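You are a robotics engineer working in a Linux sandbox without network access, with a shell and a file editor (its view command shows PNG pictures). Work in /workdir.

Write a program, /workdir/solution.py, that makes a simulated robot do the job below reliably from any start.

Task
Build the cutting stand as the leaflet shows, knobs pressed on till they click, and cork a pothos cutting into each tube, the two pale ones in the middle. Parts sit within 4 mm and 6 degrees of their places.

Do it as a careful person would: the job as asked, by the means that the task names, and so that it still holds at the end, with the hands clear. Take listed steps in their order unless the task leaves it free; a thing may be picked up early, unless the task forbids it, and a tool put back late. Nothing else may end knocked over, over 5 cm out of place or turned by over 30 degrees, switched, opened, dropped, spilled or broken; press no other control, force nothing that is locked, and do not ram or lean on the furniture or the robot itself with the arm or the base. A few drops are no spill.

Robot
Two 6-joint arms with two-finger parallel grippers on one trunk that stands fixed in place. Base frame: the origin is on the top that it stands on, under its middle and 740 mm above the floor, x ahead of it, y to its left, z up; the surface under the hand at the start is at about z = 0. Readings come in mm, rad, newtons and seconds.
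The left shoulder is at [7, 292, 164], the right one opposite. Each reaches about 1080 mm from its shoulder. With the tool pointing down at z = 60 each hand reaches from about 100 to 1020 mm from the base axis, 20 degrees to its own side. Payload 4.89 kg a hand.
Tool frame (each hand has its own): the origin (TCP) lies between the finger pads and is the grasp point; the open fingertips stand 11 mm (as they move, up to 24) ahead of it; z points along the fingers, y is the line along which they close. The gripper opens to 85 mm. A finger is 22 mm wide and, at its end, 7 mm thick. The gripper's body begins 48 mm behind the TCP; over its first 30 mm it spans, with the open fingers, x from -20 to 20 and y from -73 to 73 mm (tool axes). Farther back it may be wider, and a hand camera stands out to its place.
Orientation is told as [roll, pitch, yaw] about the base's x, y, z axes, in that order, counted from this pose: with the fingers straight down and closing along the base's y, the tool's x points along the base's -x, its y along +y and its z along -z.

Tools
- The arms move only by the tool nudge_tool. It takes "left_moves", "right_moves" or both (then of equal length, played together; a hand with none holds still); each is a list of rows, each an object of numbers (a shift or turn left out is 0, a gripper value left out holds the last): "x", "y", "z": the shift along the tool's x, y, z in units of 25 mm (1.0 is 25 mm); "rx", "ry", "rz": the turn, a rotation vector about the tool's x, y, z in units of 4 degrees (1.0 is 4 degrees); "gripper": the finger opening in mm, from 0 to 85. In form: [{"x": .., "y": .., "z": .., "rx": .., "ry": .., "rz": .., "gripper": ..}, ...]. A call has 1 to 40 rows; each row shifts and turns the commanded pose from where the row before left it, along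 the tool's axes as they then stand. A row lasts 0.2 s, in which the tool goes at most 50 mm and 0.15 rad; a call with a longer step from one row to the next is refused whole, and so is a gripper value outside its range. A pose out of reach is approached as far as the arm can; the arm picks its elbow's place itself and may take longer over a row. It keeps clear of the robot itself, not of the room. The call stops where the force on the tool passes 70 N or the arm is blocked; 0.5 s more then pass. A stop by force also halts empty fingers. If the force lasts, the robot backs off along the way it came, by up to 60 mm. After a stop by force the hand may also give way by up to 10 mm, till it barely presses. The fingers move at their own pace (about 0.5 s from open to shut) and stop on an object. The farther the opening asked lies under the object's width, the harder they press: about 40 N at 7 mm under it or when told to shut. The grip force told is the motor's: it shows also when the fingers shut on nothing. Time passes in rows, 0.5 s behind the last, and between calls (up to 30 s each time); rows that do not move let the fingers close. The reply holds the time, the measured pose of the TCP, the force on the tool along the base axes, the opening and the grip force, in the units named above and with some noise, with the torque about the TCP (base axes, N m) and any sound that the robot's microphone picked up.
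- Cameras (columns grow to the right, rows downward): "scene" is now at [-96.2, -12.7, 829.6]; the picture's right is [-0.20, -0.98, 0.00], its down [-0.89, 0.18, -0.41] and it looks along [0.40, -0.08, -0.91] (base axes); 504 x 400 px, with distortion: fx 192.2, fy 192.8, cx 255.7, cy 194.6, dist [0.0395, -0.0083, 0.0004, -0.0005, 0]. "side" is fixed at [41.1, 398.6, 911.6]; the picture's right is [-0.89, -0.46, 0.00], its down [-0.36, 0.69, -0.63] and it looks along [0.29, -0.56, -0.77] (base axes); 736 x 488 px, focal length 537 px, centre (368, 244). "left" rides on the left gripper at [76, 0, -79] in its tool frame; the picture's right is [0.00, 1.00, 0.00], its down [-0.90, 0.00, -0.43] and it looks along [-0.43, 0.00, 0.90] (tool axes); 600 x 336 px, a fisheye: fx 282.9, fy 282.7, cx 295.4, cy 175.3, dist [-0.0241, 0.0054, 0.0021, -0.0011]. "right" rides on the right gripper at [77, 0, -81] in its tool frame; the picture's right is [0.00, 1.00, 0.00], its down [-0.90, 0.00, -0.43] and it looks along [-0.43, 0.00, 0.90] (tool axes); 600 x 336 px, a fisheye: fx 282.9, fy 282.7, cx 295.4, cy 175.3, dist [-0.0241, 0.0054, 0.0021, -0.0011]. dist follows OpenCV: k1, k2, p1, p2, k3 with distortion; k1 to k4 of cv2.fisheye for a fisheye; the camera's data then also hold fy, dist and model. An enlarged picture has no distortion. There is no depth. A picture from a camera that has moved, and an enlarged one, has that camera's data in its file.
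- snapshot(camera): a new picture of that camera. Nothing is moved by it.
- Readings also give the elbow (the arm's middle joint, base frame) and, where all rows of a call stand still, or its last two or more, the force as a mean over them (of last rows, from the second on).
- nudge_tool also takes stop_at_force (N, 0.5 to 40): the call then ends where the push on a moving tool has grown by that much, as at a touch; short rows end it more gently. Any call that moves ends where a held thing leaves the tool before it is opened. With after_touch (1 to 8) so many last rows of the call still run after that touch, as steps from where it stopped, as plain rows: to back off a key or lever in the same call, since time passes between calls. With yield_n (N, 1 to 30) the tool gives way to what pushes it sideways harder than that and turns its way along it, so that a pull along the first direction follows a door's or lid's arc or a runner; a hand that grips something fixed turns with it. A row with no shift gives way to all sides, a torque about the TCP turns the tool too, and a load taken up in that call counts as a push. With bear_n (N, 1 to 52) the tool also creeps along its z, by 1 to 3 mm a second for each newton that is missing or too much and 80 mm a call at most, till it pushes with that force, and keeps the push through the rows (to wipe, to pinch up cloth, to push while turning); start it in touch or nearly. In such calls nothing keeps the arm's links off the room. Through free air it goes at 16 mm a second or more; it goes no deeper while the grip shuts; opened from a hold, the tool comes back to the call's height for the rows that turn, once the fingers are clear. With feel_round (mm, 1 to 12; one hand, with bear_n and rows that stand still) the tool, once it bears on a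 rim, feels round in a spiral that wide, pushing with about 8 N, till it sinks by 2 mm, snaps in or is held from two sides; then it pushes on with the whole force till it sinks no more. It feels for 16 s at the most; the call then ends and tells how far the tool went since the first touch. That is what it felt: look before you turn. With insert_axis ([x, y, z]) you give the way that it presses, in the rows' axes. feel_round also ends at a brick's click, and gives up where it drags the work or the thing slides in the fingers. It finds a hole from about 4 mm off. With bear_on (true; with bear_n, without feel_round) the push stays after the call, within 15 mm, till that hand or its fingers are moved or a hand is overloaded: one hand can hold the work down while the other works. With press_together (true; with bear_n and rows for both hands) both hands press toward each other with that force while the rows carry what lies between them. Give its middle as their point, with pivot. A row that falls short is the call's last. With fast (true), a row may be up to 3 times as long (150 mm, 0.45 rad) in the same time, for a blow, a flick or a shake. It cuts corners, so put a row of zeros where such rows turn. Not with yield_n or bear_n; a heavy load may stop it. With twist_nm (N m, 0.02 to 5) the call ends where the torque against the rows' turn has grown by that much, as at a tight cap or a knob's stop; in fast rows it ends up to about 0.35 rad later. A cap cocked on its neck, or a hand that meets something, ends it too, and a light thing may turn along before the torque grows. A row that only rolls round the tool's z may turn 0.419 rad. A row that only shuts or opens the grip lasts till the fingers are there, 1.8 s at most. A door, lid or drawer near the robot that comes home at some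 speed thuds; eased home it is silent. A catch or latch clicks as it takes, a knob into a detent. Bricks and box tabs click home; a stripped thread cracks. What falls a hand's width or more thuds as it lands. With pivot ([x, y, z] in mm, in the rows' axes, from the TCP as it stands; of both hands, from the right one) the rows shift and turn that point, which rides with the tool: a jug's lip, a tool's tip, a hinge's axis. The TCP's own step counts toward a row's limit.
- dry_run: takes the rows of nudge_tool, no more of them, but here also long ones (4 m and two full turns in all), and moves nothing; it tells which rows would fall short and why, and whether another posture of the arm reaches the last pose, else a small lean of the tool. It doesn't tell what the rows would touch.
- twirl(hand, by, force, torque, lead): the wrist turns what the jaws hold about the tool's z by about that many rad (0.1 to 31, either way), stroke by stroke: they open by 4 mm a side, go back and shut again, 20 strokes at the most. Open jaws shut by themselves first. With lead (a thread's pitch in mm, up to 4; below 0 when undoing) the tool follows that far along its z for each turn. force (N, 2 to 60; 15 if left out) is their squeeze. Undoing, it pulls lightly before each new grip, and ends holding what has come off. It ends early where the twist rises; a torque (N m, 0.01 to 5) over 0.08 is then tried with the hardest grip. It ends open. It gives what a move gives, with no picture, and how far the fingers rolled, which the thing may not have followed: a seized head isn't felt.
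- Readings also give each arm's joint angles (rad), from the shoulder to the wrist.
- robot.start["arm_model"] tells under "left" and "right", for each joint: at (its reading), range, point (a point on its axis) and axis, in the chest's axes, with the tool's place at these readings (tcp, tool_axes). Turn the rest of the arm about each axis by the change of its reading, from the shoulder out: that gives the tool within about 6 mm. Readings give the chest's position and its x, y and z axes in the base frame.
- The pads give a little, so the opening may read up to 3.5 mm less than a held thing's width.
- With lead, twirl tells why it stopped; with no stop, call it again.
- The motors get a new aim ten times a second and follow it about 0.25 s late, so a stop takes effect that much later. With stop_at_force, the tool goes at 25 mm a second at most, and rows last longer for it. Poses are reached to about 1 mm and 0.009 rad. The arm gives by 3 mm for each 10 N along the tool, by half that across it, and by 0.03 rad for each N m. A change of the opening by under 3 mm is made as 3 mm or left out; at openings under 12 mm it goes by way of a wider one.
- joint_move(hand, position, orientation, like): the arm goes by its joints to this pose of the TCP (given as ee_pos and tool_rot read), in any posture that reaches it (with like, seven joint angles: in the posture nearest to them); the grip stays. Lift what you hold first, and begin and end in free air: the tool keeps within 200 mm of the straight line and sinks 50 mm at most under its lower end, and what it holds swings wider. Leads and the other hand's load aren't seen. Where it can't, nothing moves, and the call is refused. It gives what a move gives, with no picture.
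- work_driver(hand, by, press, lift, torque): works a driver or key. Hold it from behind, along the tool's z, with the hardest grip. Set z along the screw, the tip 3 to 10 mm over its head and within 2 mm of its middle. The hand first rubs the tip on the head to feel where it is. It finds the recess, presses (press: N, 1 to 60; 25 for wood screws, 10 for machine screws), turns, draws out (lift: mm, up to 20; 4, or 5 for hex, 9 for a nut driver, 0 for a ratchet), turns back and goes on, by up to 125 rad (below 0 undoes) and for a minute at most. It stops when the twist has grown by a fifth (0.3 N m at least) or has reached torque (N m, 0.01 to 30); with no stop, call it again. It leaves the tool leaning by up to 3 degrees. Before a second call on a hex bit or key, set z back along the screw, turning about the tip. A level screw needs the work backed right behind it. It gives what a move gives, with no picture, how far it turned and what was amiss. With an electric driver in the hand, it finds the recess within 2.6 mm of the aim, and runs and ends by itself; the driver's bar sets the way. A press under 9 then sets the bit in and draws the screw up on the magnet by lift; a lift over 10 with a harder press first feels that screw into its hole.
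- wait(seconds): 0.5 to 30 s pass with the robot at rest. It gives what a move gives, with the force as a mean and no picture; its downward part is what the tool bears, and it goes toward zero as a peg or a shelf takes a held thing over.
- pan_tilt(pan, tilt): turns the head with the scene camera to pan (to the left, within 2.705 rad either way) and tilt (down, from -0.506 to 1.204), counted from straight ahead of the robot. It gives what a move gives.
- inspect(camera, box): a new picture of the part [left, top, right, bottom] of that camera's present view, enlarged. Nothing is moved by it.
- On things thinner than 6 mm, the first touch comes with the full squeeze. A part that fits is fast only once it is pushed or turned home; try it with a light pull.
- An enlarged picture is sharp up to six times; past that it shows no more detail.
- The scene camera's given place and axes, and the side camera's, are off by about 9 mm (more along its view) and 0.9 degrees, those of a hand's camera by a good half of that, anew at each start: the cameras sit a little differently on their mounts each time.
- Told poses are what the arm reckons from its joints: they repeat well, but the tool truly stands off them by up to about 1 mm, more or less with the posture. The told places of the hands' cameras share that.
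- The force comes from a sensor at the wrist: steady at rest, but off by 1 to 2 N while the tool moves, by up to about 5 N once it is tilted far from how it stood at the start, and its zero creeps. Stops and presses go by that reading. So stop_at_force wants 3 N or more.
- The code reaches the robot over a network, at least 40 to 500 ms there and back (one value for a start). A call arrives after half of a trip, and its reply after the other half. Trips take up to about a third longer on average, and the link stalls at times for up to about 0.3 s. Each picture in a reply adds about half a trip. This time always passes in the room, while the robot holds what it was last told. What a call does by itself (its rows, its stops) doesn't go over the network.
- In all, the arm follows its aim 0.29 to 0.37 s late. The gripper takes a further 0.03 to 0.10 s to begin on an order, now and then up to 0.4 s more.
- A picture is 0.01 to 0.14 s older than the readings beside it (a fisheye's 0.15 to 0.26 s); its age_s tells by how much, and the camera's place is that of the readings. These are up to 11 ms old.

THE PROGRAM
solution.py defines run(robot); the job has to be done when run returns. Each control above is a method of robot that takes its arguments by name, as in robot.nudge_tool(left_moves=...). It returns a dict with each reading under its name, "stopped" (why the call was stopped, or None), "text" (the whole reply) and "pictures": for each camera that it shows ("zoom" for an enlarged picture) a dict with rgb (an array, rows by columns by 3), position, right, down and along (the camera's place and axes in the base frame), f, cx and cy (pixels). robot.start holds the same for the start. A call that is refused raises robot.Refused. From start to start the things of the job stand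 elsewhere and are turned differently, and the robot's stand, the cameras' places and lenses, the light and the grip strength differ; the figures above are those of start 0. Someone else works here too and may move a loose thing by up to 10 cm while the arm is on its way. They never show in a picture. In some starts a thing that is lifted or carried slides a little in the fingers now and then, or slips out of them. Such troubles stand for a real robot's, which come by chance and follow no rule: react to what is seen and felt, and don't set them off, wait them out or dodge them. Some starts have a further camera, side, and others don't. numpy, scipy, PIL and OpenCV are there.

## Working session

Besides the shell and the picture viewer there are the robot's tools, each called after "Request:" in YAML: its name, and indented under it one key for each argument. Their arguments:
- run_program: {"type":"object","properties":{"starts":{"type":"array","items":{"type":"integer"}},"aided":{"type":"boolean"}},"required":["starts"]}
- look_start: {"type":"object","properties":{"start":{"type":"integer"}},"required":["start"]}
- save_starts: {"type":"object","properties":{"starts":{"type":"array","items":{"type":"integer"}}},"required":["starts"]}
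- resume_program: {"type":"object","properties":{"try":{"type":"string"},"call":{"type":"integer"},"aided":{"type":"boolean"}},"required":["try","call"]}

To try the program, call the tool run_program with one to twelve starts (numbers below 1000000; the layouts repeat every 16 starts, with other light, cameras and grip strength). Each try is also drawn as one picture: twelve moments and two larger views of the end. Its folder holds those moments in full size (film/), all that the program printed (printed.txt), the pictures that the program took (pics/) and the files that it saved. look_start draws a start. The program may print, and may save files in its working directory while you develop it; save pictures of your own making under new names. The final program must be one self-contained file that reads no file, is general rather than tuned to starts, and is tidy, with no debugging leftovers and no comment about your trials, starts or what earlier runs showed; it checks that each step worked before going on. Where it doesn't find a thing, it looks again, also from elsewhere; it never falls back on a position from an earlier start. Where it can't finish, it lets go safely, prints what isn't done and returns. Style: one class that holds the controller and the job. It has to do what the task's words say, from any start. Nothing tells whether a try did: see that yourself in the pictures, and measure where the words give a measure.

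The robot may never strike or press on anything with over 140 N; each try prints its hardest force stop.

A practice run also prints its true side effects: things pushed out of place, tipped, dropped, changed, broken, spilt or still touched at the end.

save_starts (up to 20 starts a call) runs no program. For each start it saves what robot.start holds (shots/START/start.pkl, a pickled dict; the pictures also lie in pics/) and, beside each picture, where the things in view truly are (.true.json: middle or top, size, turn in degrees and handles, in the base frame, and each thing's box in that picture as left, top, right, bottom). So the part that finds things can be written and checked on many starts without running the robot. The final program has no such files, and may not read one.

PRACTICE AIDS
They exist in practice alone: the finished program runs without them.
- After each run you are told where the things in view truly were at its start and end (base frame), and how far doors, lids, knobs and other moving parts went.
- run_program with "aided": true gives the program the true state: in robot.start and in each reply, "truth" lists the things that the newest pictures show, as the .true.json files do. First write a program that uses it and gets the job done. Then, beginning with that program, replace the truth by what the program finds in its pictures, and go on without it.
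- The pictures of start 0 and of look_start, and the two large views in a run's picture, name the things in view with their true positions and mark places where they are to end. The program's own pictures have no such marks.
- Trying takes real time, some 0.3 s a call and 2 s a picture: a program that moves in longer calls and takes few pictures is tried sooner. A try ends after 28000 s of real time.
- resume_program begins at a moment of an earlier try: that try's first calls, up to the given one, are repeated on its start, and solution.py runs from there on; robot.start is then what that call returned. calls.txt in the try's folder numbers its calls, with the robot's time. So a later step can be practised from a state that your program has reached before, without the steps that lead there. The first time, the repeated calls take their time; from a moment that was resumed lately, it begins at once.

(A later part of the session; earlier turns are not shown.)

View /workdir/runs/049_start79/film.png

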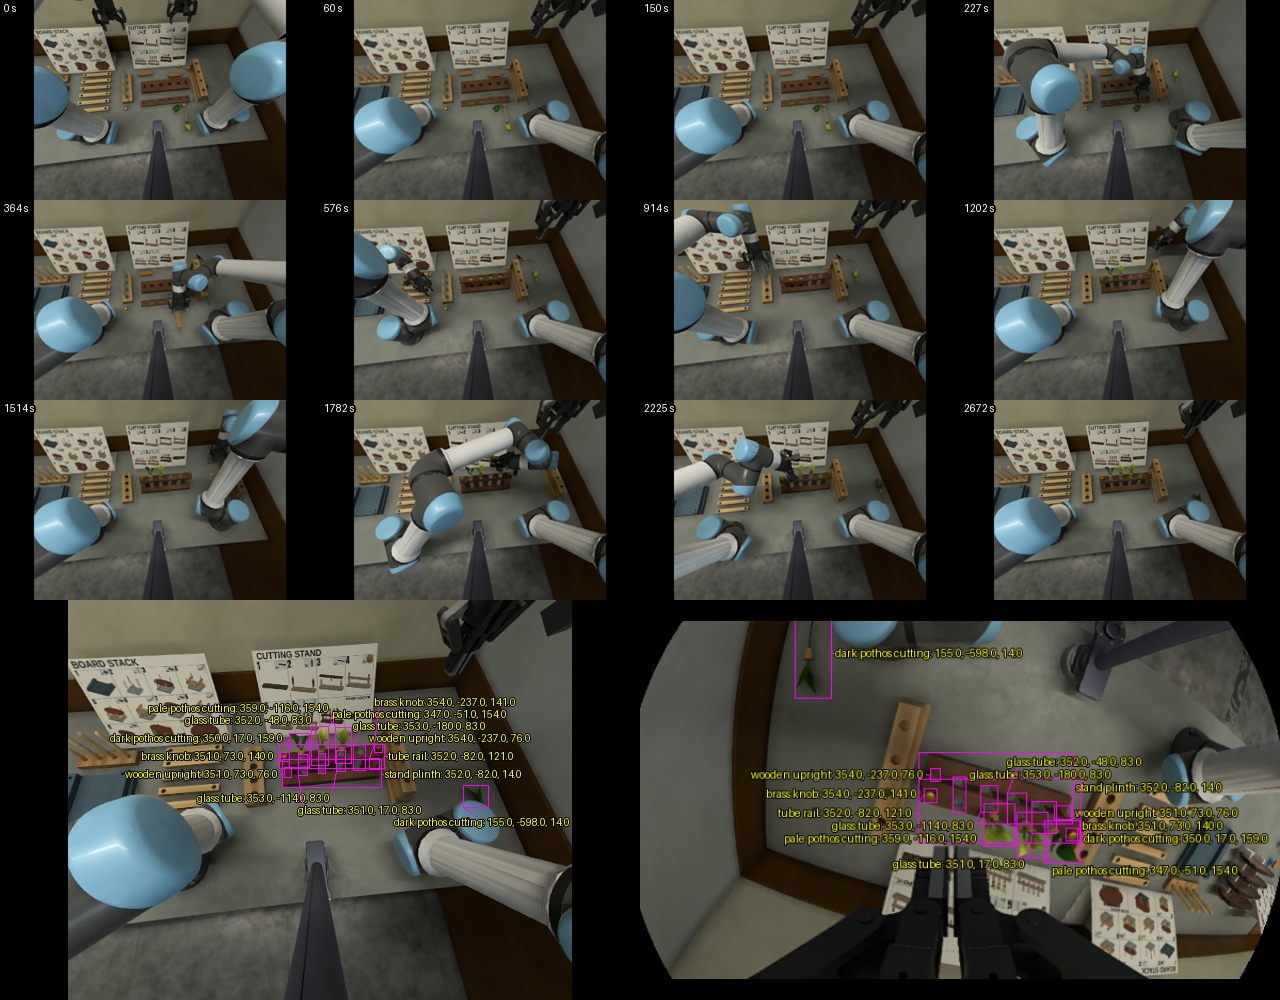

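```bash
cd /workdir; wc -l dev/p*.py; cat dev/script.py; cat dev/p7_job.py
```

```text
   350 dev/p1_geom.py
   358 dev/p2_vision.py
   216 dev/p3_parts.py
   303 dev/p4_find.py
   197 dev/p5_motion.py
   311 dev/p6_look.py
   648 dev/p7_job.py
     4 dev/p8_run.py
    78 dev/p9_dev.py
     6 dev/pics.py
    14 dev/prep.py
  2485 total
CuttingStand(Rec(robot,0)).work()

    # ------------------------------------------------------------ planning

    def ease(self, hand, poses, way, without, spare=0.0):
        """How well the open hand comes to each pose along its fingers, up to 2; far below zero if it doesn't."""
        pads, body = np.vstack([pad_balls(way.opening), pad_balls(way.width)]), hand_balls(way.opening)
        blocks, top = self.obstacles_for(hand, [*without, "top"]), self.blocks["top"]
        alive, room = np.flatnonzero(gap(placed_balls(poses, pads), pads[:, 3], top) > 1), np.full(len(poses), -9.0)
        tips = rest = np.full(len(alive), 1e3)
        for back in (0, 22, APPROACH):
            T = poses[alive] @ pose(-back * Z)
            tips = np.minimum(tips, gap(placed_balls(T, pads), pads[:, 3], blocks))
            rest = np.minimum(rest, self.room_at(hand, T, body, blocks + top))
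            free = (tips > 0.5 + spare / 2) & (rest > 1.5 + spare)
            alive, tips, rest = alive[free], tips[free], rest[free]
        stretch = 1 - ramp(joints_for(self.arms[hand], poses[alive])[0][:, 2], 0.3, 0.9)
        room[alive] = np.minimum(tips, 6) / 6 + np.minimum(rest, 24) / 24 - stretch
        for side, failed in self.failures:
            room -= (side == hand) * np.exp(-np.linalg.norm((poses - failed)[:, :3] * (3, 3, 3, 0.05), axis=(1, 2)))
        return room

    def put_ease(self, hand, thing, held, way, places, height, spare=0.0):
        """The tool poses that let the held thing down to these places from this height, and the ease of each."""
        puts = places @ np.linalg.inv(held)
        without = [thing.name] + [tube.name for tube in self.all_of("tube") if tube.on is self.plinth
                                  and np.linalg.norm(tube.T[:2, 3] - places[0, :2, 3]) < 5]
        room = self.ease(hand, puts, way, without, spare)
        free = np.flatnonzero(room > -5)
        over = self.room_at(hand, shifted(puts[free], height * Z), hand_balls(way.width), self.obstacles_for(hand, without))
        room[free[over < 3 + spare]] = -9
        return puts, room

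    def seat_ease(self, hand, thing, way, seat):
        """How well the hand, holding the thing in this way, sets it into the seat."""
        places, height = self.plinth.T @ seat @ thing.kind.rolls, thing.kind.entry + HOVER
        return self.put_ease(hand, thing, np.linalg.inv(way.poses[0]), way, places, height, 1.5)[1].max() if way.seats else -9

    def take_ease(self, hand, thing, way, places):
        """How well the hand takes the thing from each of these places, by the steepest pose of this way."""
        takes = places[:, None] @ way.poses
        return self.ease(hand, takes[np.arange(len(places)), takes[:, :, 2, 2].argmin(1)], way, [thing.name])

    def outlook(self, thing, places):
        """How well the thing could later be taken from each of these places, by a grasp that serves to seat it."""
        seats = [seat for sort, seat, shade in STEPS if (sort, shade) == (thing.sort, thing.shade)]
        seat, best = min(seats, key=lambda seat: self.fitted(thing.sort, seat) is not None), np.full(len(places), -4.0)
        rest, self.rest = self.rest, dict(FOLDED)
        self.blocks["stand"] = [block(self.plinth.T @ pose(70 * Z), (175, 23, 70))] * (thing.sort == "cutting")
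        for hand in HANDS:
            ways = [(self.seat_ease(hand, thing, way, seat) - way.cost, way)
                    for way in thing.kind.grasps if way.seats and way.cost < 1.25]
            for score, way in sorted(ways, key=lambda pair: -pair[0])[:None if thing.sort in ("knob", "tube") else 4]:
                best = np.maximum(best, score + self.take_ease(hand, thing, way, places))
        self.rest, self.blocks["stand"] = rest, []
        return best

    def openness(self, thing, places):
        """How easy the thing would be to take at each of these places; where it couldn't be, how much room is round it."""
        blocks = self.obstacles([thing.name, "top"]) + [b for hand in HANDS for b in self.arm_blocks(hand, self.rest[hand])]
        room = gap(placed_balls(places, thing.kind.balls[[0]] if thing.sort == "cutting" else thing.kind.balls).mean(1)[:, None]
                   + COLUMN[:, :3], COLUMN[:, 3], blocks)
        narrow = [way for way in thing.kind.grasps if way.opening < way.width + 10]
        scores = [self.take_ease(hand, thing, way, places) - way.cost for hand in HANDS for way in narrow[2::3]]
        return np.minimum(room, 20) / 25 + np.maximum(np.max(scores, 0), -2)

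    def best_takes(self, thing, frame, ways, hands, without):
        """For each hand and each of the ways, told in this frame, of taking the thing: the best tool pose, if any."""
        options = []
        for hand, way in itertools.product(hands, ways):
            takes = frame @ way.poses
            scores = self.ease(hand, takes, way, without) - way.cost - 0.3 * (1 + takes[:, 2, 2])
            if thing.sort == "cutting" and without:
                balls = np.vstack([pad_balls(way.opening), hand_balls(way.opening)])
                scores += np.minimum(gap(placed_balls(takes, balls), balls[:, 3], self.blocks[thing.name][-1:]), 0) / 20
            take = takes[scores.argmax()]
            options.append(SimpleNamespace(hand=hand, way=way, score=scores.max(), take=take, held=np.linalg.inv(take) @ thing.T,
                                           rest=dict(self.rest)))
        return [option for option in options if option.score > -4]

    def passes(self, thing, option, shifts):
        """Whether the hand can move from the option's pose through these shifts."""
        balls = np.vstack([pad_balls(option.way.width), hand_balls(option.way.width)])
        riders = [rider.name for rider in self.things if rider.on is thing]
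        blocks = self.obstacles_for(option.hand, [thing.name, "top", *riders])
        return self.room_at(option.hand, track(option.take, shifts), balls, blocks).min() > 0

    def brushing(self, thing, poses):
        """How much the thing would brush its neighbours on its way through these poses."""
        riders = [rider.name for rider in self.things if rider.on is thing]
        at = placed_balls(poses, thing.kind.balls).reshape(-1, 1, 3)
        room = gap(at, np.zeros(1), self.obstacles([thing.name, "top", *riders])).reshape(len(poses), -1)
        depth = np.maximum(thing.kind.balls[:, 3] - room, 0)
        return np.maximum(depth - depth[0], 0).max(0).sum() / 15

    def way_out(self, thing, option):
        """Shifts that lift the thing from among its neighbours or out of its hole, and what they cost."""
        if thing.on:
            ways = [[(60 if thing.on is self.rack else thing.kind.entry + 18) * thing.T[:3, 2]]]
        else:
            slides = [far * aside + 3 * Z for far in (25, 55, 95) for aside in level_ways(thing.T, 45)]
            ways = [[60 * Z]] + [[slide, slide + 60 * Z] for slide in slides]
        best = (None, 9.0)
        for shifts in ways:
            if best[1] > 0.2 and self.passes(thing, option, shifts):
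                cost = 0 if thing.on else self.brushing(thing, track(thing.T, shifts))
                best = min(best, (shifts, cost + (len(shifts) - 1) * np.linalg.norm(shifts[0]) / 150), key=lambda way: way[1])
        return best

    def best_rest(self, thing, planner, enough):
        """The planner's best plan for the thing, with the other arm at rest in one posture or, if that isn't enough, another."""
        best = None
        for self.rest in self.rests_for(thing.T[:3, 3]):
            best = max(filter(None, (best, planner())), key=lambda plan: plan.score, default=None)
            if best and best.score > enough:
                break
        return best

    def plan(self, thing, seat=None, hands=HANDS):
        """The best grasp by which a hand takes the thing and, if a seat is given, sets it there; None if there is none."""
        return self.best_rest(thing, lambda: self.best_grasp(thing, seat, hands), 0.5)

    def best_grasp(self, thing, seat, hands):
        options = self.best_takes(thing, thing.T, thing.kind.grasps, hands, [thing.name])
        for option in options * (seat is not None):
            option.score += self.seat_ease(option.hand, thing, option.way, seat)
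        options = sorted((option for option in options if option.score > -4), key=lambda option: -option.score)[:6]
        for option in options:
            option.lift, cost = self.way_out(thing, option)
            option.score -= cost
        return max((option for option in options if option.lift), key=lambda option: option.score, default=None)

    def best_push(self, thing):
        """The best push by shut fingers that takes the thing toward the open; None if there is none."""
        if thing.sort == "cutting":
            levers = carry(thing.T, np.array([(8, 65), (25, 65), (-22, 65), (-45, 65), (75, -30)])[..., None] * Z)
        else:
            levers = [(aim, None) for aim in self.marks_of(thing)[1:4]]
        tries = [(aim, way, far, pushed(thing.T, aim, pivot, far * way))
                 for (aim, pivot), way, far in itertools.product(levers, level_ways(thing.T, 30), (25, 50, 80))
                 if thing.sort != "cutting" or unit(thing.T[:3, 3] - aim) @ way > -0.3
                 or abs((aim - thing.T[:3, 3]) @ thing.T[:3, 2]) < 10]
        gains = self.openness(thing, np.stack([path[-1] for *_, path in tries]))
        gains -= [far / 100 + 0.5 * self.brushing(thing, path) for _, _, far, path in tries]
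        best, takes = SimpleNamespace(score=-9, hand=None), {}
        for gain, (aim, way, far, path) in sorted(zip(gains, tries), key=lambda pair: -pair[0]):
            if gain + 1 > best.score and (key := (*aim, *way)) not in takes:
                takes[key] = self.best_takes(thing, pose(aim, axes_along(Z, way)), [PUSHES], HANDS, [])
            for option in takes[key] if gain + 1 > best.score else ():
                slide = (far + (aim - carry(option.take, fingertip(PUSHES.width) * Z)) @ way - 18) * way
                if gain + option.score > best.score and self.passes(thing, option, [slide]):
                    best = SimpleNamespace(**{**vars(option), "score": gain + option.score, "lift": [slide], "end": path[-1]})
        return best if best.hand else None

    def plan_shove(self, slides):
        """The best grasp for sliding the holder by one of these shifts, each given with its gain; None if there is none."""
        holder, best = self.holder, SimpleNamespace(score=-np.inf, hand=None)
        options = self.best_takes(holder, holder.T, holder.kind.grasps, HANDS, [holder.name])
        for gain, slide in slides:
            gain -= self.brushing(holder, track(holder.T, [slide])) / 2
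            for option in options:
                if gain + option.score > best.score and self.passes(holder, option, [slide]):
                    best = SimpleNamespace(**{**vars(option), "score": gain + option.score, "lift": [slide]})
        return best if best.hand else None

    def helpful_slides(self, thing):
        """The shifts of the holder that would leave more room to take the thing, as (gain, shift)."""
        holder, home, slides = self.holder, self.holder.T, []
        solid = self.obstacles([holder.name, "top", *(cutting.name for cutting in self.all_of("cutting"))])
        for slide in [0 * X] + [home[:3, :3] @ (far * aside) for far in (35, 65, 100, 140) for aside in level_ways(home, 30)]:
            swept = placed_balls(track(home, [slide])[1:], holder.kind.balls)
            if not slides or gap(swept, holder.kind.balls[:, 3], solid).min() > 4:
                self.note(holder, shifted(home, slide))
                slides.append((self.openness(thing, thing.T[None])[0] - np.linalg.norm(slide) / 100, slide))
        self.note(holder, home)
        return [(gain, slide) for gain, slide in slides if gain > slides[0][0] + 0.7]

    def free_spots(self, thing, near):
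        """Level poses on the top at which the thing could rest clear of all else, the best first, and how good they are."""
        spots = ground(((120, 620), (-470, 330)))[::10, ::10].reshape(-1, 3)
        spots = np.stack([flat_pose(*spot, yaw) for spot in spots for yaw in range(0, 360, 45)])
        blocks = self.obstacles([thing.name, "top"]) + [block(self.plinth.T, (200, 60, 100))]
        blocks += [rod(arm.base * (1, 1, 0), arm.base, 170) for arm in self.arms.values()]
        balls, places = thing.kind.balls[::len(thing.kind.balls) // 12 + 1], spots @ thing.kind.rests[0]
        room = gap(placed_balls(places, balls), balls[:, 3], blocks)
        room = np.minimum(room, 50) + 0.5 * np.minimum(gap(places[:, None, :3, 3], np.zeros(1), blocks), 100) - 1e3 * (room < 8)
        waiting = [b for sort in ("upright", "rail", "knob", "cutting")
                   for part in self.unfitted(sort) for b in self.blocks[part.name]]
        merit = room / 40 + np.minimum(gap(placed_balls(places, balls), balls[:, 3], waiting), 60) / 15
        merit -= np.linalg.norm(places[:, :3, 3] - near, axis=1) / 500
        order = np.argsort(-merit)[:min(400, np.sum(merit > -5))]
        return spots[order], merit[order]

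    # ------------------------------------------------------------ taking and setting down

    def in_place(self, thing, view):
        """Whether a last view from just before the grasp still shows the thing where it was."""
        if thing.sort == "cutting":
            body = carry(thing.T, np.outer(np.linspace(3 if thing.on else -80, 14, 32), Z))
            colour = np.maximum(*(tint_at([view], name, body)[0] for name in ("cork", "stem")))
            share = np.mean(colour[sighted(view, body)[1]].tolist() + [1])
        else:
            subject = thing.on if thing.sort == "tube" else thing
            share = abs(fit(subject.kind.shape, subject.T, [view], ON_TOP, (3, 2), firmness=30.0)[1]) if subject else 1
        log('  in place', round(share, 2))
        return share > (0.3 if thing.sort in ("knob", "holder") or thing.tries > 3 else 0.6)

    def reach_for(self, thing, plan):
        """Brings the open fingers round the thing. Returns whether they got there without meeting anything."""
        hand, self.rest, self.examined = plan.hand, plan.rest, None
        log('  reach', thing.name, hand, 'w', plan.way.width, plan.way.opening, 'tilt', round(angle_between(plan.held[:3, 2], -Z)), fmt(plan.take), 'score', round(plan.score, 2), np.round(plan.lift[0]))
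        thing.tries += 1
        self.failures.append((hand, plan.take))
        if not self.travel(hand, plan.take @ pose(-APPROACH * Z), plan.way.opening):
            log('  no way to the grasp')
            return False
        if not self.in_place(thing, self.shoot(hand, [thing.name, *([thing.on.name] if thing.on else [])])):
< truncated lines 231-399 >
...re > 0.3 and apart(T, guide.T)[0] < 2

    def hover(self, hand, thing, way, seat):
        """Brings the held thing over its seat. Gives the pose that it is to have on the plinth, or None."""
        height, places = thing.kind.entry + HOVER, seat @ thing.kind.rolls
        puts, room = self.put_ease(hand, thing, thing.held, way, self.plinth.T @ places, height, -1.5)
        turning = np.abs(joints_for(self.arms[hand], shifted(puts, height * Z))[0] - self.joints(hand)).sum(1)
        if not np.any(room > -5): log('  no put')
        for best in np.argsort(0.2 * np.sqrt(turning) - room)[:min(3, np.sum(room > -5))]:
            if len(self.load[hand]) and self.bring(hand, thing, shifted(puts[best], height * Z)):
                return places[best]
        return None

    def let_down(self, hand, thing, put, feel):
        """Lowers the held thing till the tool is at put; it may feel round on a rim. Returns whether it is home."""
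        soft = thing.sort == "cutting"
        self.park(other(hand))
        for above in (8, 4):
            self.slide(hand, shifted(put, (thing.kind.entry + above) * Z), 40, stop_at_force=8)
            if above > 4:
                log('  bias', np.round((self.tool(hand) - self.aim[hand])[:3, 3], 1))
                self.aim[hand][:3, 3] = self.tool(hand)[:3, 3]
        for _ in range(3):
            down = self.aim[hand][2, 3] - put[2, 3] + (1.5 if soft else 9)
            met = self.slide(hand, shifted(self.aim[hand], -down * Z), 10 if down < 40 else 25, stop_at_force=4 if soft else 8)
            short = self.tool(hand)[2, 3] - put[2, 3]
            log('  left to go', round(short, 1), np.round((self.tool(hand) - put)[:2, 3], 1))
            if short < {"cutting": 12.5, "knob": 7, "tube": 11}.get(thing.sort, 3.5):
                return bool(met) or soft
            if not (feel and self.holds(hand)):
                break
            self.send(hand, [self.aim[hand]] * 2, bear_n=10, feel_round=5, insert_axis=(-self.aim[hand][2, :3]).tolist())
            if self.tool(hand)[2, 3] - put[2, 3] > short - 2:
                break
        return False

    def insert(self, hand, thing, way, seat):
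        """Sets the held thing into its seat on the plinth and lets go; if it doesn't go home, it is laid aside."""
        hold_known, stand_known, misses = thing.sort != "cutting", False, 0
        for _ in range(7):
            place = self.hover(hand, thing, way, seat) if misses < 3 else None
            if place is None:
                break
            view = self.shoot(hand)
            log('  HOLD', thing.name, self.robot.n, np.round(thing.held[:3].ravel(), 4).tolist())
            if not self.track_stand(hand, view, thing.kind.entry < 50) and not stand_known:
                self.follow(other(hand), self.plinth)
                stand_known = True
                continue
            moved = 0 if hold_known else self.see_hold(hand, thing, view)
            put = self.plinth.T @ place @ np.linalg.inv(thing.held)
            if moved is None and thing.sort == "cutting" and thing.tries < 4:
                self.failures.append((hand, put))
                misses += 1
                continue
            if moved and moved > 6:
                continue
            # An upright that sits askew in the fingers would tip over while it is felt round: it is looked at first.
            feel = thing.sort != "cutting" and (thing.sort != "upright" or misses > 0)
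            if self.let_down(hand, thing, put, feel) or not self.holds(hand):
                self.note(thing, self.plinth.T @ place, self.plinth)
                self.release(hand, way.opening)
                break
            self.slide(hand, shifted(self.aim[hand], (put[2, 3] + thing.kind.entry + HOVER - self.aim[hand][2, 3]) * Z), 40)
            if self.still_held(hand, thing):
                self.failures.append((hand, put))
                self.follow(other(hand), self.plinth)
            hold_known, misses = False, misses + 1
        if len(self.load[hand]):
            self.set_down(hand, thing, way)

    def press(self, hand, point, force):
        """Presses down on the point with the fingertips. Returns how much higher it was met; None if out of reach."""
        opening, tips = 13, pose((0, 0, -fingertip(13)))
        poses = np.stack([pose(point, turn(Z, yaw) @ FINGERS_DOWN) @ tips for yaw in ALL_ROUND])
        room = self.room_at(hand, shifted(poses, 3 * Z), hand_balls(opening), self.obstacles_for(hand))
        best = np.argmax(np.minimum(room, 20) - np.abs(joints_for(self.arms[hand], poses)[0] - self.joints(hand)).sum(1))
        if room[best] < 3 or not self.travel(hand, shifted(poses[best], 30 * Z), opening):
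            return None
        self.slide(hand, shifted(poses[best], -6 * Z), 25, stop_at_force=4)
        met = self.tool(hand)[2, 3] - poses[best][2, 3]
        log('  touch', round(met, 1))
        if force and -4 < met < 12:
            self.slide(hand, shifted(poses[best], -22 * Z), 10, stop_at_force=force)
            self.slide(hand, shifted(poses[best], 6 * Z), 25)
            self.slide(hand, shifted(poses[best], -6 * Z), 15, stop_at_force=4)
            met = self.tool(hand)[2, 3] - poses[best][2, 3]
            log('  pressed', round(met, 1))
        self.slide(hand, shifted(poses[best], 40 * Z), 80)
        return met

    def looks_seated(self, thing, views):
        """Whether the views show the thing in its seat; a single view of a cork tells that only if it is from the side."""
        if thing.sort == "cutting":
            T, share = fit_corked(thing.T, views)
            share *= len(views) > 1 or angle_between(thing.T[:3, 3] - views[0].told[:3, 3], -Z) > 65
        else:
            T, share = fit(thing.kind.shape, thing.T, views, FREE, (5, 3, 2), firmness=5.0)
        log('  seated', thing.name, len(views), round(share, 2), np.round(twist_between(thing.T, T) * (1, 1, 1, 57, 57, 57), 1))
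        return share > (0.5 if len(views) < 2 else 0.3) and apart(T, thing.T)[0] < 3.5

    def seated(self, hand, thing):
        """Whether the thing sits in its seat: a knob is pressed and felt, a tube is felt, the rest are looked at."""
        if thing.sort in ("knob", "tube"):
            top = carry(thing.T, (22.5 if thing.sort == "knob" else 145) * Z)
            met = self.press(hand, top, 40 if thing.sort == "knob" else 0)
            if thing.sort == "knob" and self.clicks <= sum(knob.on is self.plinth for knob in self.all_of("knob")) - 1:
                log('  no click')
                met = self.press(hand, top, 40)
            return met is None or abs(met) < 2.5
        views = [self.shoot(hand, [thing.name])]
        return self.looks_seated(thing, views) or self.looks_seated(thing, self.look_at(hand, thing, 3, views))

    # ------------------------------------------------------------ the job

    def best_plan(self, things, seat=None):
        """Chooses among the things, looks closely at the chosen one and plans its grasp. Gives both."""
        plans = [(thing, self.plan(thing, seat)) for thing in things]
        thing, plan = max(plans, key=lambda pair: (pair[1].score if pair[1] else -9) - 0.3 * pair[0].tries)
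        self.rest = plan.rest if plan else self.rests_for(thing.T[:3, 3])[0]
        if thing is self.examined:
            return thing, plan
        hand = plan.hand if plan else nearer_hand(thing.T[:3, 3])
        if not self.examine(hand, thing):
            return None, None
        plan = self.plan(thing, seat, [hand])
        return thing, plan if plan and plan.score > 1 + (seat is not None) else self.plan(thing, seat)

    def cuttings_near(self, blocks, distance):
        """The loose cuttings that lie over these blocks or within this distance of them."""
        balls = KINDS["cutting"].balls
        return [cutting for cutting in self.unfitted("cutting") if not cutting.on and gap(
            carry(cutting.T, balls[:, :3]) - np.outer((0, 20, 40), Z)[:, None], balls[:, 3], blocks).min() < distance]

    def move_aside(self, things):
        """Lays one of the things on a free part of the top; if it is hard to take, makes room or pushes it into the open."""
        thing, plan = self.best_plan(things)
        log('ASIDE', thing and thing.name, plan and round(plan.score, 2))
        if thing is None:
            return
        if not (thing.on or plan and plan.score > -0.5):
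            at = np.abs(carry(np.linalg.inv(self.holder.T), middle_of(thing.kind.shape, thing.T))) - (150, 35, 0)
            beside_holder = (3 < at[:2].max() or at[2] > 35) and at[:2].max() < 80
            if beside_holder and self.holder.tries < 4 and self.shove(self.helpful_slides(thing)):
                return
        if plan and (thing.on or plan.score > -0.5 or thing.tries % 2 == 0):
            if self.pick(thing, plan):
                self.set_down(plan.hand, thing, plan.way)
        elif thing.on:
            thing.tries += 1
        else:
            self.push(thing)

    def hindering(self, thing, seat):
        """The other loose cuttings that make the thing harder to take, or to set into the seat if one is given."""
        def score(without):
            kept = {cutting.name: self.blocks.pop(cutting.name) for cutting in without}
            plan = self.plan(thing, seat)
            self.blocks.update(kept)
            return plan.score if plan else -9

        places = self.blocks[thing.name] + self.blocks[self.plinth.name] * (seat is not None)
        near = [cutting for cutting in self.cuttings_near(places, 90) if cutting is not thing and cutting.tries < 4]
        free = score(near) if near else 0
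        if free < -8:
            return [cutting for cutting in self.cuttings_near(self.blocks[thing.name], 20)
                    if cutting is not thing and cutting.tries < 4]
        return [cutting for cutting in near if score([c for c in near if c is not cutting]) < free - 0.7]

    def make_way(self, thing, seat=None):
        """Helps a thing that can't go straight to its seat: it is laid aside, or a cutting that hinders it."""
        self.move_aside(self.hindering(thing, seat) + [thing] * (thing.sort == "cutting") or [thing])

    def fitted(self, sort, seat):
        """The thing of this sort that is known to sit in this seat, or None."""
        return next((thing for thing in self.all_of(sort) if thing.on is self.plinth
                     and np.linalg.norm((thing.T - self.plinth.T @ seat)[:3, 3]) < 10), None)

    def install(self, sort, seat, shade):
        """Does one step of the leaflet. Returns whether it is done."""
        hand, tried = nearer_hand(carry(self.plinth.T, seat[:3, 3])), False
        for turns in range(16):
            self.recover()
            thing = self.fitted(sort, seat)
            if thing and self.seated(hand, thing):
                return True
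            if thing:
                self.examined = None
                self.examine(hand, thing)
                continue
            if turns > 13 or not self.search(sort, lambda: self.fitted(sort, seat) or self.unfitted(sort, shade)):
                break
            if tried and sort == "cutting" and not self.install("tube", shifted(seat, -145 * Z), None):
                break
            things, tried = sorted(self.unfitted(sort, shade), key=lambda thing: thing.on is self.rack), False
            stuck = [thing for thing in things if thing.on and thing.on.sort == "tube"]
            thing, plan = self.best_plan(things[:1] if sort == "tube" else stuck or things, seat)
            if thing is None or thing.on is self.plinth:
                continue
            if not (plan and (plan.score > 0.5 or thing.tries or sort != "cutting")):
                self.make_way(thing, seat)
            elif self.pick(thing, plan):
                hand, tried = plan.hand, True
                self.insert(hand, thing, plan.way, seat)
        return False

    def take_stock(self):
        """Finds all the parts."""
        self.survey()
        for thing in self.all_of("knob", "cutting"):
            if not thing.sure and not thing.on:
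                self.examine(nearer_hand(thing.T[:3, 3]), thing)
        self.search("cutting", lambda: len(self.all_of("cutting")) == 4, 8)
        self.blocks["unseen"] = []

    def clear_parts(self):
        """Takes the cuttings off the parts that they lie on."""
        for _ in range(10):
            self.recover()
            parts = [b for thing in self.all_of("plinth", "rail", "upright", "knob") for b in self.blocks[thing.name]]
            lying = self.cuttings_near(parts, 5)
            if not lying and len(self.all_of("upright", "knob")) < 4:
                lying = [cutting for cutting in self.unfitted("cutting") if cutting.T[2, 3] > 24 and not cutting.on]
            lying = [cutting for cutting in lying if cutting.tries < 4]
            if lying:
                self.make_way(max(lying, key=lambda cutting: cutting.T[2, 3] - 5 * cutting.tries))

    def check_cuttings(self, steps):
        """Looks the cuttings over and corks any again that isn't home. Gives the steps that stay undone."""
        corks = np.array([carry(self.plinth.T @ seat, 8 * Z) for _, seat, _ in steps])
        views = self.look(nearer_hand(corks[0]), corks, 3, 260, [cutting.name for cutting in self.all_of("cutting")])
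        home = [(step, self.fitted(*step[:2])) for step in steps]
        doubtful = [step for step, cutting in home if not (cutting and self.looks_seated(cutting, views))]
        return [step for step in doubtful if not self.install(*step)]

    def put_holder_back(self):
        """Slides the holder back to where it stood, if it was slid aside."""
        self.rest = dict(FOLDED)
        for _ in range(4):
            if np.linalg.norm(self.holder_shift) > 20:
                self.shove([(share, -share * self.holder_shift) for share in (1, 0.8, 0.5)])

    def work(self):
        """Does the whole job, leaves both hands empty and clear, and prints what isn't done."""
        undone = list(STEPS)
        try:
            self.take_stock()
            listing(self); checkpoint(self, 'stock')
            self.clear_parts()
            checkpoint(self, 'clear')
            while undone and (log('STEP', 13 - len(undone)) or self.install(*undone[0]) or undone[0][0] == "cutting"):
                undone.pop(0)
                checkpoint(self, f's{12 - len(undone)}')
            self.put_holder_back()
            undone = undone or self.check_cuttings(STEPS[-4:])
        except (self.robot.Refused, ArithmeticError, LookupError, ValueError) as trouble:
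            print("The job was broken off:", trouble)
        for hand in HANDS:
            if len(self.load[hand]):
                self.let_go(hand, min(self.width(hand) + 15, 85))
        for hand in HANDS:
            self.park(hand)
        for sort, seat, shade in undone:
            print(f"Not done: the {shade + ' ' if shade else ''}{sort}, {seat[0, 3]:.0f} mm from the plinth's middle.")
```

```bash
cd /workdir; sed -n 228,402p dev/p7_job.py
```

```text
        hand, way = plan.hand, plan.way
        if not self.reach_for(thing, plan):
            return False
        reached = self.tool(hand)
        for under in thing.kind.closing:
            self.grip(hand, way.width - under)
            if thing.sort == "cutting" and self.squeezes(hand):
                self.settle(hand)
                if self.state[hand + "_finger_force"] > 1.4:
                    break
        if not self.holds(hand) or abs(self.width(hand) - way.width + 1) > (9 if thing.sort == "cutting" else 4):
            log('  grasp failed')
            self.release(hand, way.opening)
            if thing.sort == "tube" and thing.tries > 1:
                self.forget(thing, thing.T[:3, 3])
            return False
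        self.failures.pop()
        tool = self.tool(hand) if apart(self.tool(hand), reached)[0] < 3 else reached
        off = twist_between(plan.held, np.linalg.inv(tool) @ thing.T)
        self.note_hold(hand, thing, twisted(plan.held, off * (1, 0, 1, 0, 1, 0)))
        origin = thing.T
        self.note(thing, None)
        for shift in plan.lift:
            self.slide(hand, shifted(plan.take, shift), 70)
            if not self.still_held(hand, thing, origin):
                return False
        return True

    def shove(self, slides):
        """Slides the holder by the best of these shifts, or first clears its way. Returns whether either was tried."""
        plan, holder = self.plan_shove(slides), self.holder
        log('SHOVE', len(slides), plan and round(plan.score, 2), plan and np.round(plan.lift[0]))
        if plan is None:
            return False
        ahead = self.cuttings_near([b for T in track(holder.T, plan.lift)[1::2] for b in boxes(HOLDER, T)], -3)
        ahead = [cutting for cutting in ahead if cutting.tries < 2 and (take := self.plan(cutting)) and take.score > 0]
        if ahead:
            self.move_aside(ahead)
            return True
        if not self.reach_for(holder, plan):
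            self.follow(plan.hand, holder)
            return True
        before = holder.T
        self.grip(plan.hand, plan.way.width - holder.kind.closing[0])
        if self.holds(plan.hand):
            self.failures.pop()
            self.slide(plan.hand, shifted(plan.take, plan.lift[0]), 25, stop_at_force=10)
            self.note(holder, shifted(before, (self.tool(plan.hand) - plan.take)[:3, 3] * (1, 1, 0)))
        self.release(plan.hand, plan.way.opening)
        self.follow(plan.hand, holder)
        self.holder_shift += (holder.T - before)[:3, 3]
        return True

    def push(self, thing):
        """Pushes a thing that can't be taken toward the open."""
        plan = self.best_rest(thing, lambda: self.best_push(thing), 0.5)
        log('RAKE', thing.name, plan and round(plan.score, 2), plan and np.round(plan.lift[0]), plan and np.round(carry(np.linalg.inv(thing.T) @ plan.take, 24 * Z)))
        if plan is None:
            thing.tries += 2
            if thing.tries > 5:
                self.forget(thing, thing.T[:3, 3])
        elif self.reach_for(thing, plan):
            self.slide(plan.hand, shifted(plan.take, plan.lift[0]), 20, stop_at_force=4)
            share = apart(self.tool(plan.hand), plan.take)[0] / np.linalg.norm(plan.lift[0])
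            self.note(thing, between(thing.T, plan.end, [share])[0])
            self.release(plan.hand, plan.way.opening)

    def note_hold(self, hand, thing, held):
        thing.held = held
        self.load[hand] = np.column_stack([carry(held, thing.kind.balls[:, :3]), thing.kind.balls[:, 3]])

    def still_held(self, hand, thing, origin=None):
        """Whether the thing is still in the fingers; if not, it is taken to be back at its origin, or lost below them."""
        if len(self.load[hand]) and not self.holds(hand):
            if origin is None:
                self.forget(thing, self.tool(hand)[:3, 3] * (1, 1, 0))
            else:
                log('  SLIP', thing.name)
                self.note(thing, origin)
            self.load[hand], above = np.zeros((0, 4)), shifted(self.aim[hand], 50 * Z)
            if self.room_at(hand, above[None], hand_balls(self.width(hand)), self.obstacles_for(hand)) > 5:
                self.slide(hand, above, 80)
        return len(self.load[hand]) > 0

    def bring(self, hand, thing, goal):
        """Carries the held thing till the tool is at the goal. Returns whether it got there, still holding it."""
        arrived = self.travel(hand, goal)
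        if not arrived: log('  not brought', self.state['stopped'], np.round(apart(goal, self.tool(hand))))
        return self.still_held(hand, thing) and arrived

    def release(self, hand, opening):
        """Opens the fingers and draws them back."""
        self.grip(hand, opening)
        self.load[hand] = np.zeros((0, 4))
        self.slide(hand, self.aim[hand] @ pose(-APPROACH * Z), 80)

    def see_hold(self, hand, thing, own):
        """Lets the other hand look at the held thing from the side, and notes how it sits in the fingers.

        Returns by how much that moves its lower end; None if the views don't tell.
        """
        rest, tool, before = self.rest[hand], self.tool(hand), thing.held
        self.rest[hand], thing.T = self.joints(hand), tool @ before
        veil(own, self.screens())
        views = self.look_at(other(hand), thing, 3, [own])
        middle, fits = carry(thing.T, 8 * Z) if thing.sort == "cutting" else carry(tool, 14 * Z), []
        for degrees in (0, -14, 14, -28, 28, -44, 44, -60, 60, -78, 78):
            T = pose(middle, turn(tool[:3, 1], degrees)) @ pose(-middle) @ thing.T
            if thing.sort in ("cutting", "tube"):
                fits.append((fit_stem if thing.sort == "cutting" else fit_tube)(T, views))
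            else:
                fits.append(fit(thing.kind.shape, T, views, FREE, (10, 6, 3, 2), firmness=2.0))
        T, share = max(fits, key=lambda found: found[1] - apart(found[0], thing.T)[1] / 500)
        log('  see hold', len(views), round(share, 2), np.round(twist_between(before, np.linalg.inv(tool) @ T) * (1, 1, 1, 57, 57, 57), 1), [(round(s, 2), round(apart(F, thing.T)[1])) for F, s in fits])
        self.rest[hand], thing.T = rest, None
        if len(views) < 2 or share < (0.35 if thing.sort == "cutting" else 0.5):
            return None
        self.note_hold(hand, thing, np.linalg.inv(tool) @ T)
        end = thing.kind.balls[:, 2].min() * Z
        return np.linalg.norm(carry(thing.held, end) - carry(before, end))

    def set_down(self, hand, thing, way):
        """Lays the held thing on a free part of the top; failing that, on what lies below it."""
        spots, merit = self.free_spots(thing, self.tool(hand)[:3, 3] * (0.5, 0.3, 0) + 150 * X)
        grasp = np.linalg.inv(thing.held)
        lies = [T for rest in thing.kind.rests for T in sorted(rest @ thing.kind.rolls, key=lambda T: (T @ grasp)[2, 2])[:2]]
        places = (spots[:, None] @ np.stack(lies)).reshape(-1, 4, 4)
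        merit = np.tile(np.repeat(merit, len(lies)) + self.outlook(thing, places), 3)
        places = np.concatenate([shifted(places, above * Z) for above in (0, 8, 22)])
        puts, room = self.put_ease(hand, thing, thing.held, way, places, 45)
        merit += room - 2 * puts[:, 2, 2] - places[:, 2, 3] / 10 - 99 * (room < -5)
        merit -= 0.05 * np.abs(joints_for(self.arms[hand], puts)[0] - self.joints(hand)).sum(1)
        for best in np.argsort(-merit)[:min(20, np.sum(room > -5)):4]:
            if len(self.load[hand]) and self.bring(hand, thing, shifted(puts[best], 45 * Z)):
                self.slide(hand, shifted(puts[best], -2 * Z), 25, stop_at_force=4)
                self.note(thing, places[best])
                self.release(hand, way.opening)
                log('  set down', thing.name, fmt(thing.T))
        if len(self.load[hand]):
            self.let_go(hand, way.opening)
            self.forget(thing, self.tool(hand)[:3, 3] * (1, 1, 0))

    def let_go(self, hand, opening):
        """Lowers what the hand holds till it touches, and opens the fingers."""
        self.slide(hand, shifted(self.aim[hand], -self.aim[hand][2, 3] * Z), 25, stop_at_force=4)
        self.release(hand, opening)

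    # ------------------------------------------------------------ fitting

    def track_stand(self, hand, view, close):
        """Whether the view agrees with the stand's place; a close view from above also corrects it."""
        guide = next((rail for rail in self.all_of("rail") if rail.on is self.plinth), self.plinth)
        veil(view, self.screens([guide.name]) + ball_blocks(self.tool(hand), self.load[hand], 4))
        T, share = fit(guide.kind.shape, guide.T, [view], ON_TOP, (4, 2, 2), firmness=100.0)
        log('  track', guide.name, round(share, 2), np.round(twist_between(guide.T, T)[[0, 1, 5]] * (1, 1, 57.3), 2))
        if share > 0.5 and close:
            self.note(self.plinth, T @ np.linalg.inv(guide.T) @ self.plinth.T)
        return share < 0 or share > 0.3 and apart(T, guide.T)[0] < 2

    def hover(self, hand, thing, way, seat):
        """Brings the held thing over its seat. Gives the pose that it is to have on the plinth, or None."""
        height, places = thing.kind.entry + HOVER, seat @ thing.kind.rolls
        puts, room = self.put_ease(hand, thing, thing.held, way, self.plinth.T @ places, height, -1.5)
        turning = np.abs(joints_for(self.arms[hand], shifted(puts, height * Z))[0] - self.joints(hand)).sum(1)
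        if not np.any(room > -5): log('  no put')
        for best in np.argsort(0.2 * np.sqrt(turning) - room)[:min(3, np.sum(room > -5))]:
            if len(self.load[hand]) and self.bring(hand, thing, shifted(puts[best], height * Z)):
                return places[best]
        return None

    def let_down(self, hand, thing, put, feel):
        """Lowers the held thing till the tool is at put; it may feel round on a rim. Returns whether it is home."""
        soft = thing.sort == "cutting"
        self.park(other(hand))
        for above in (8, 4):
```

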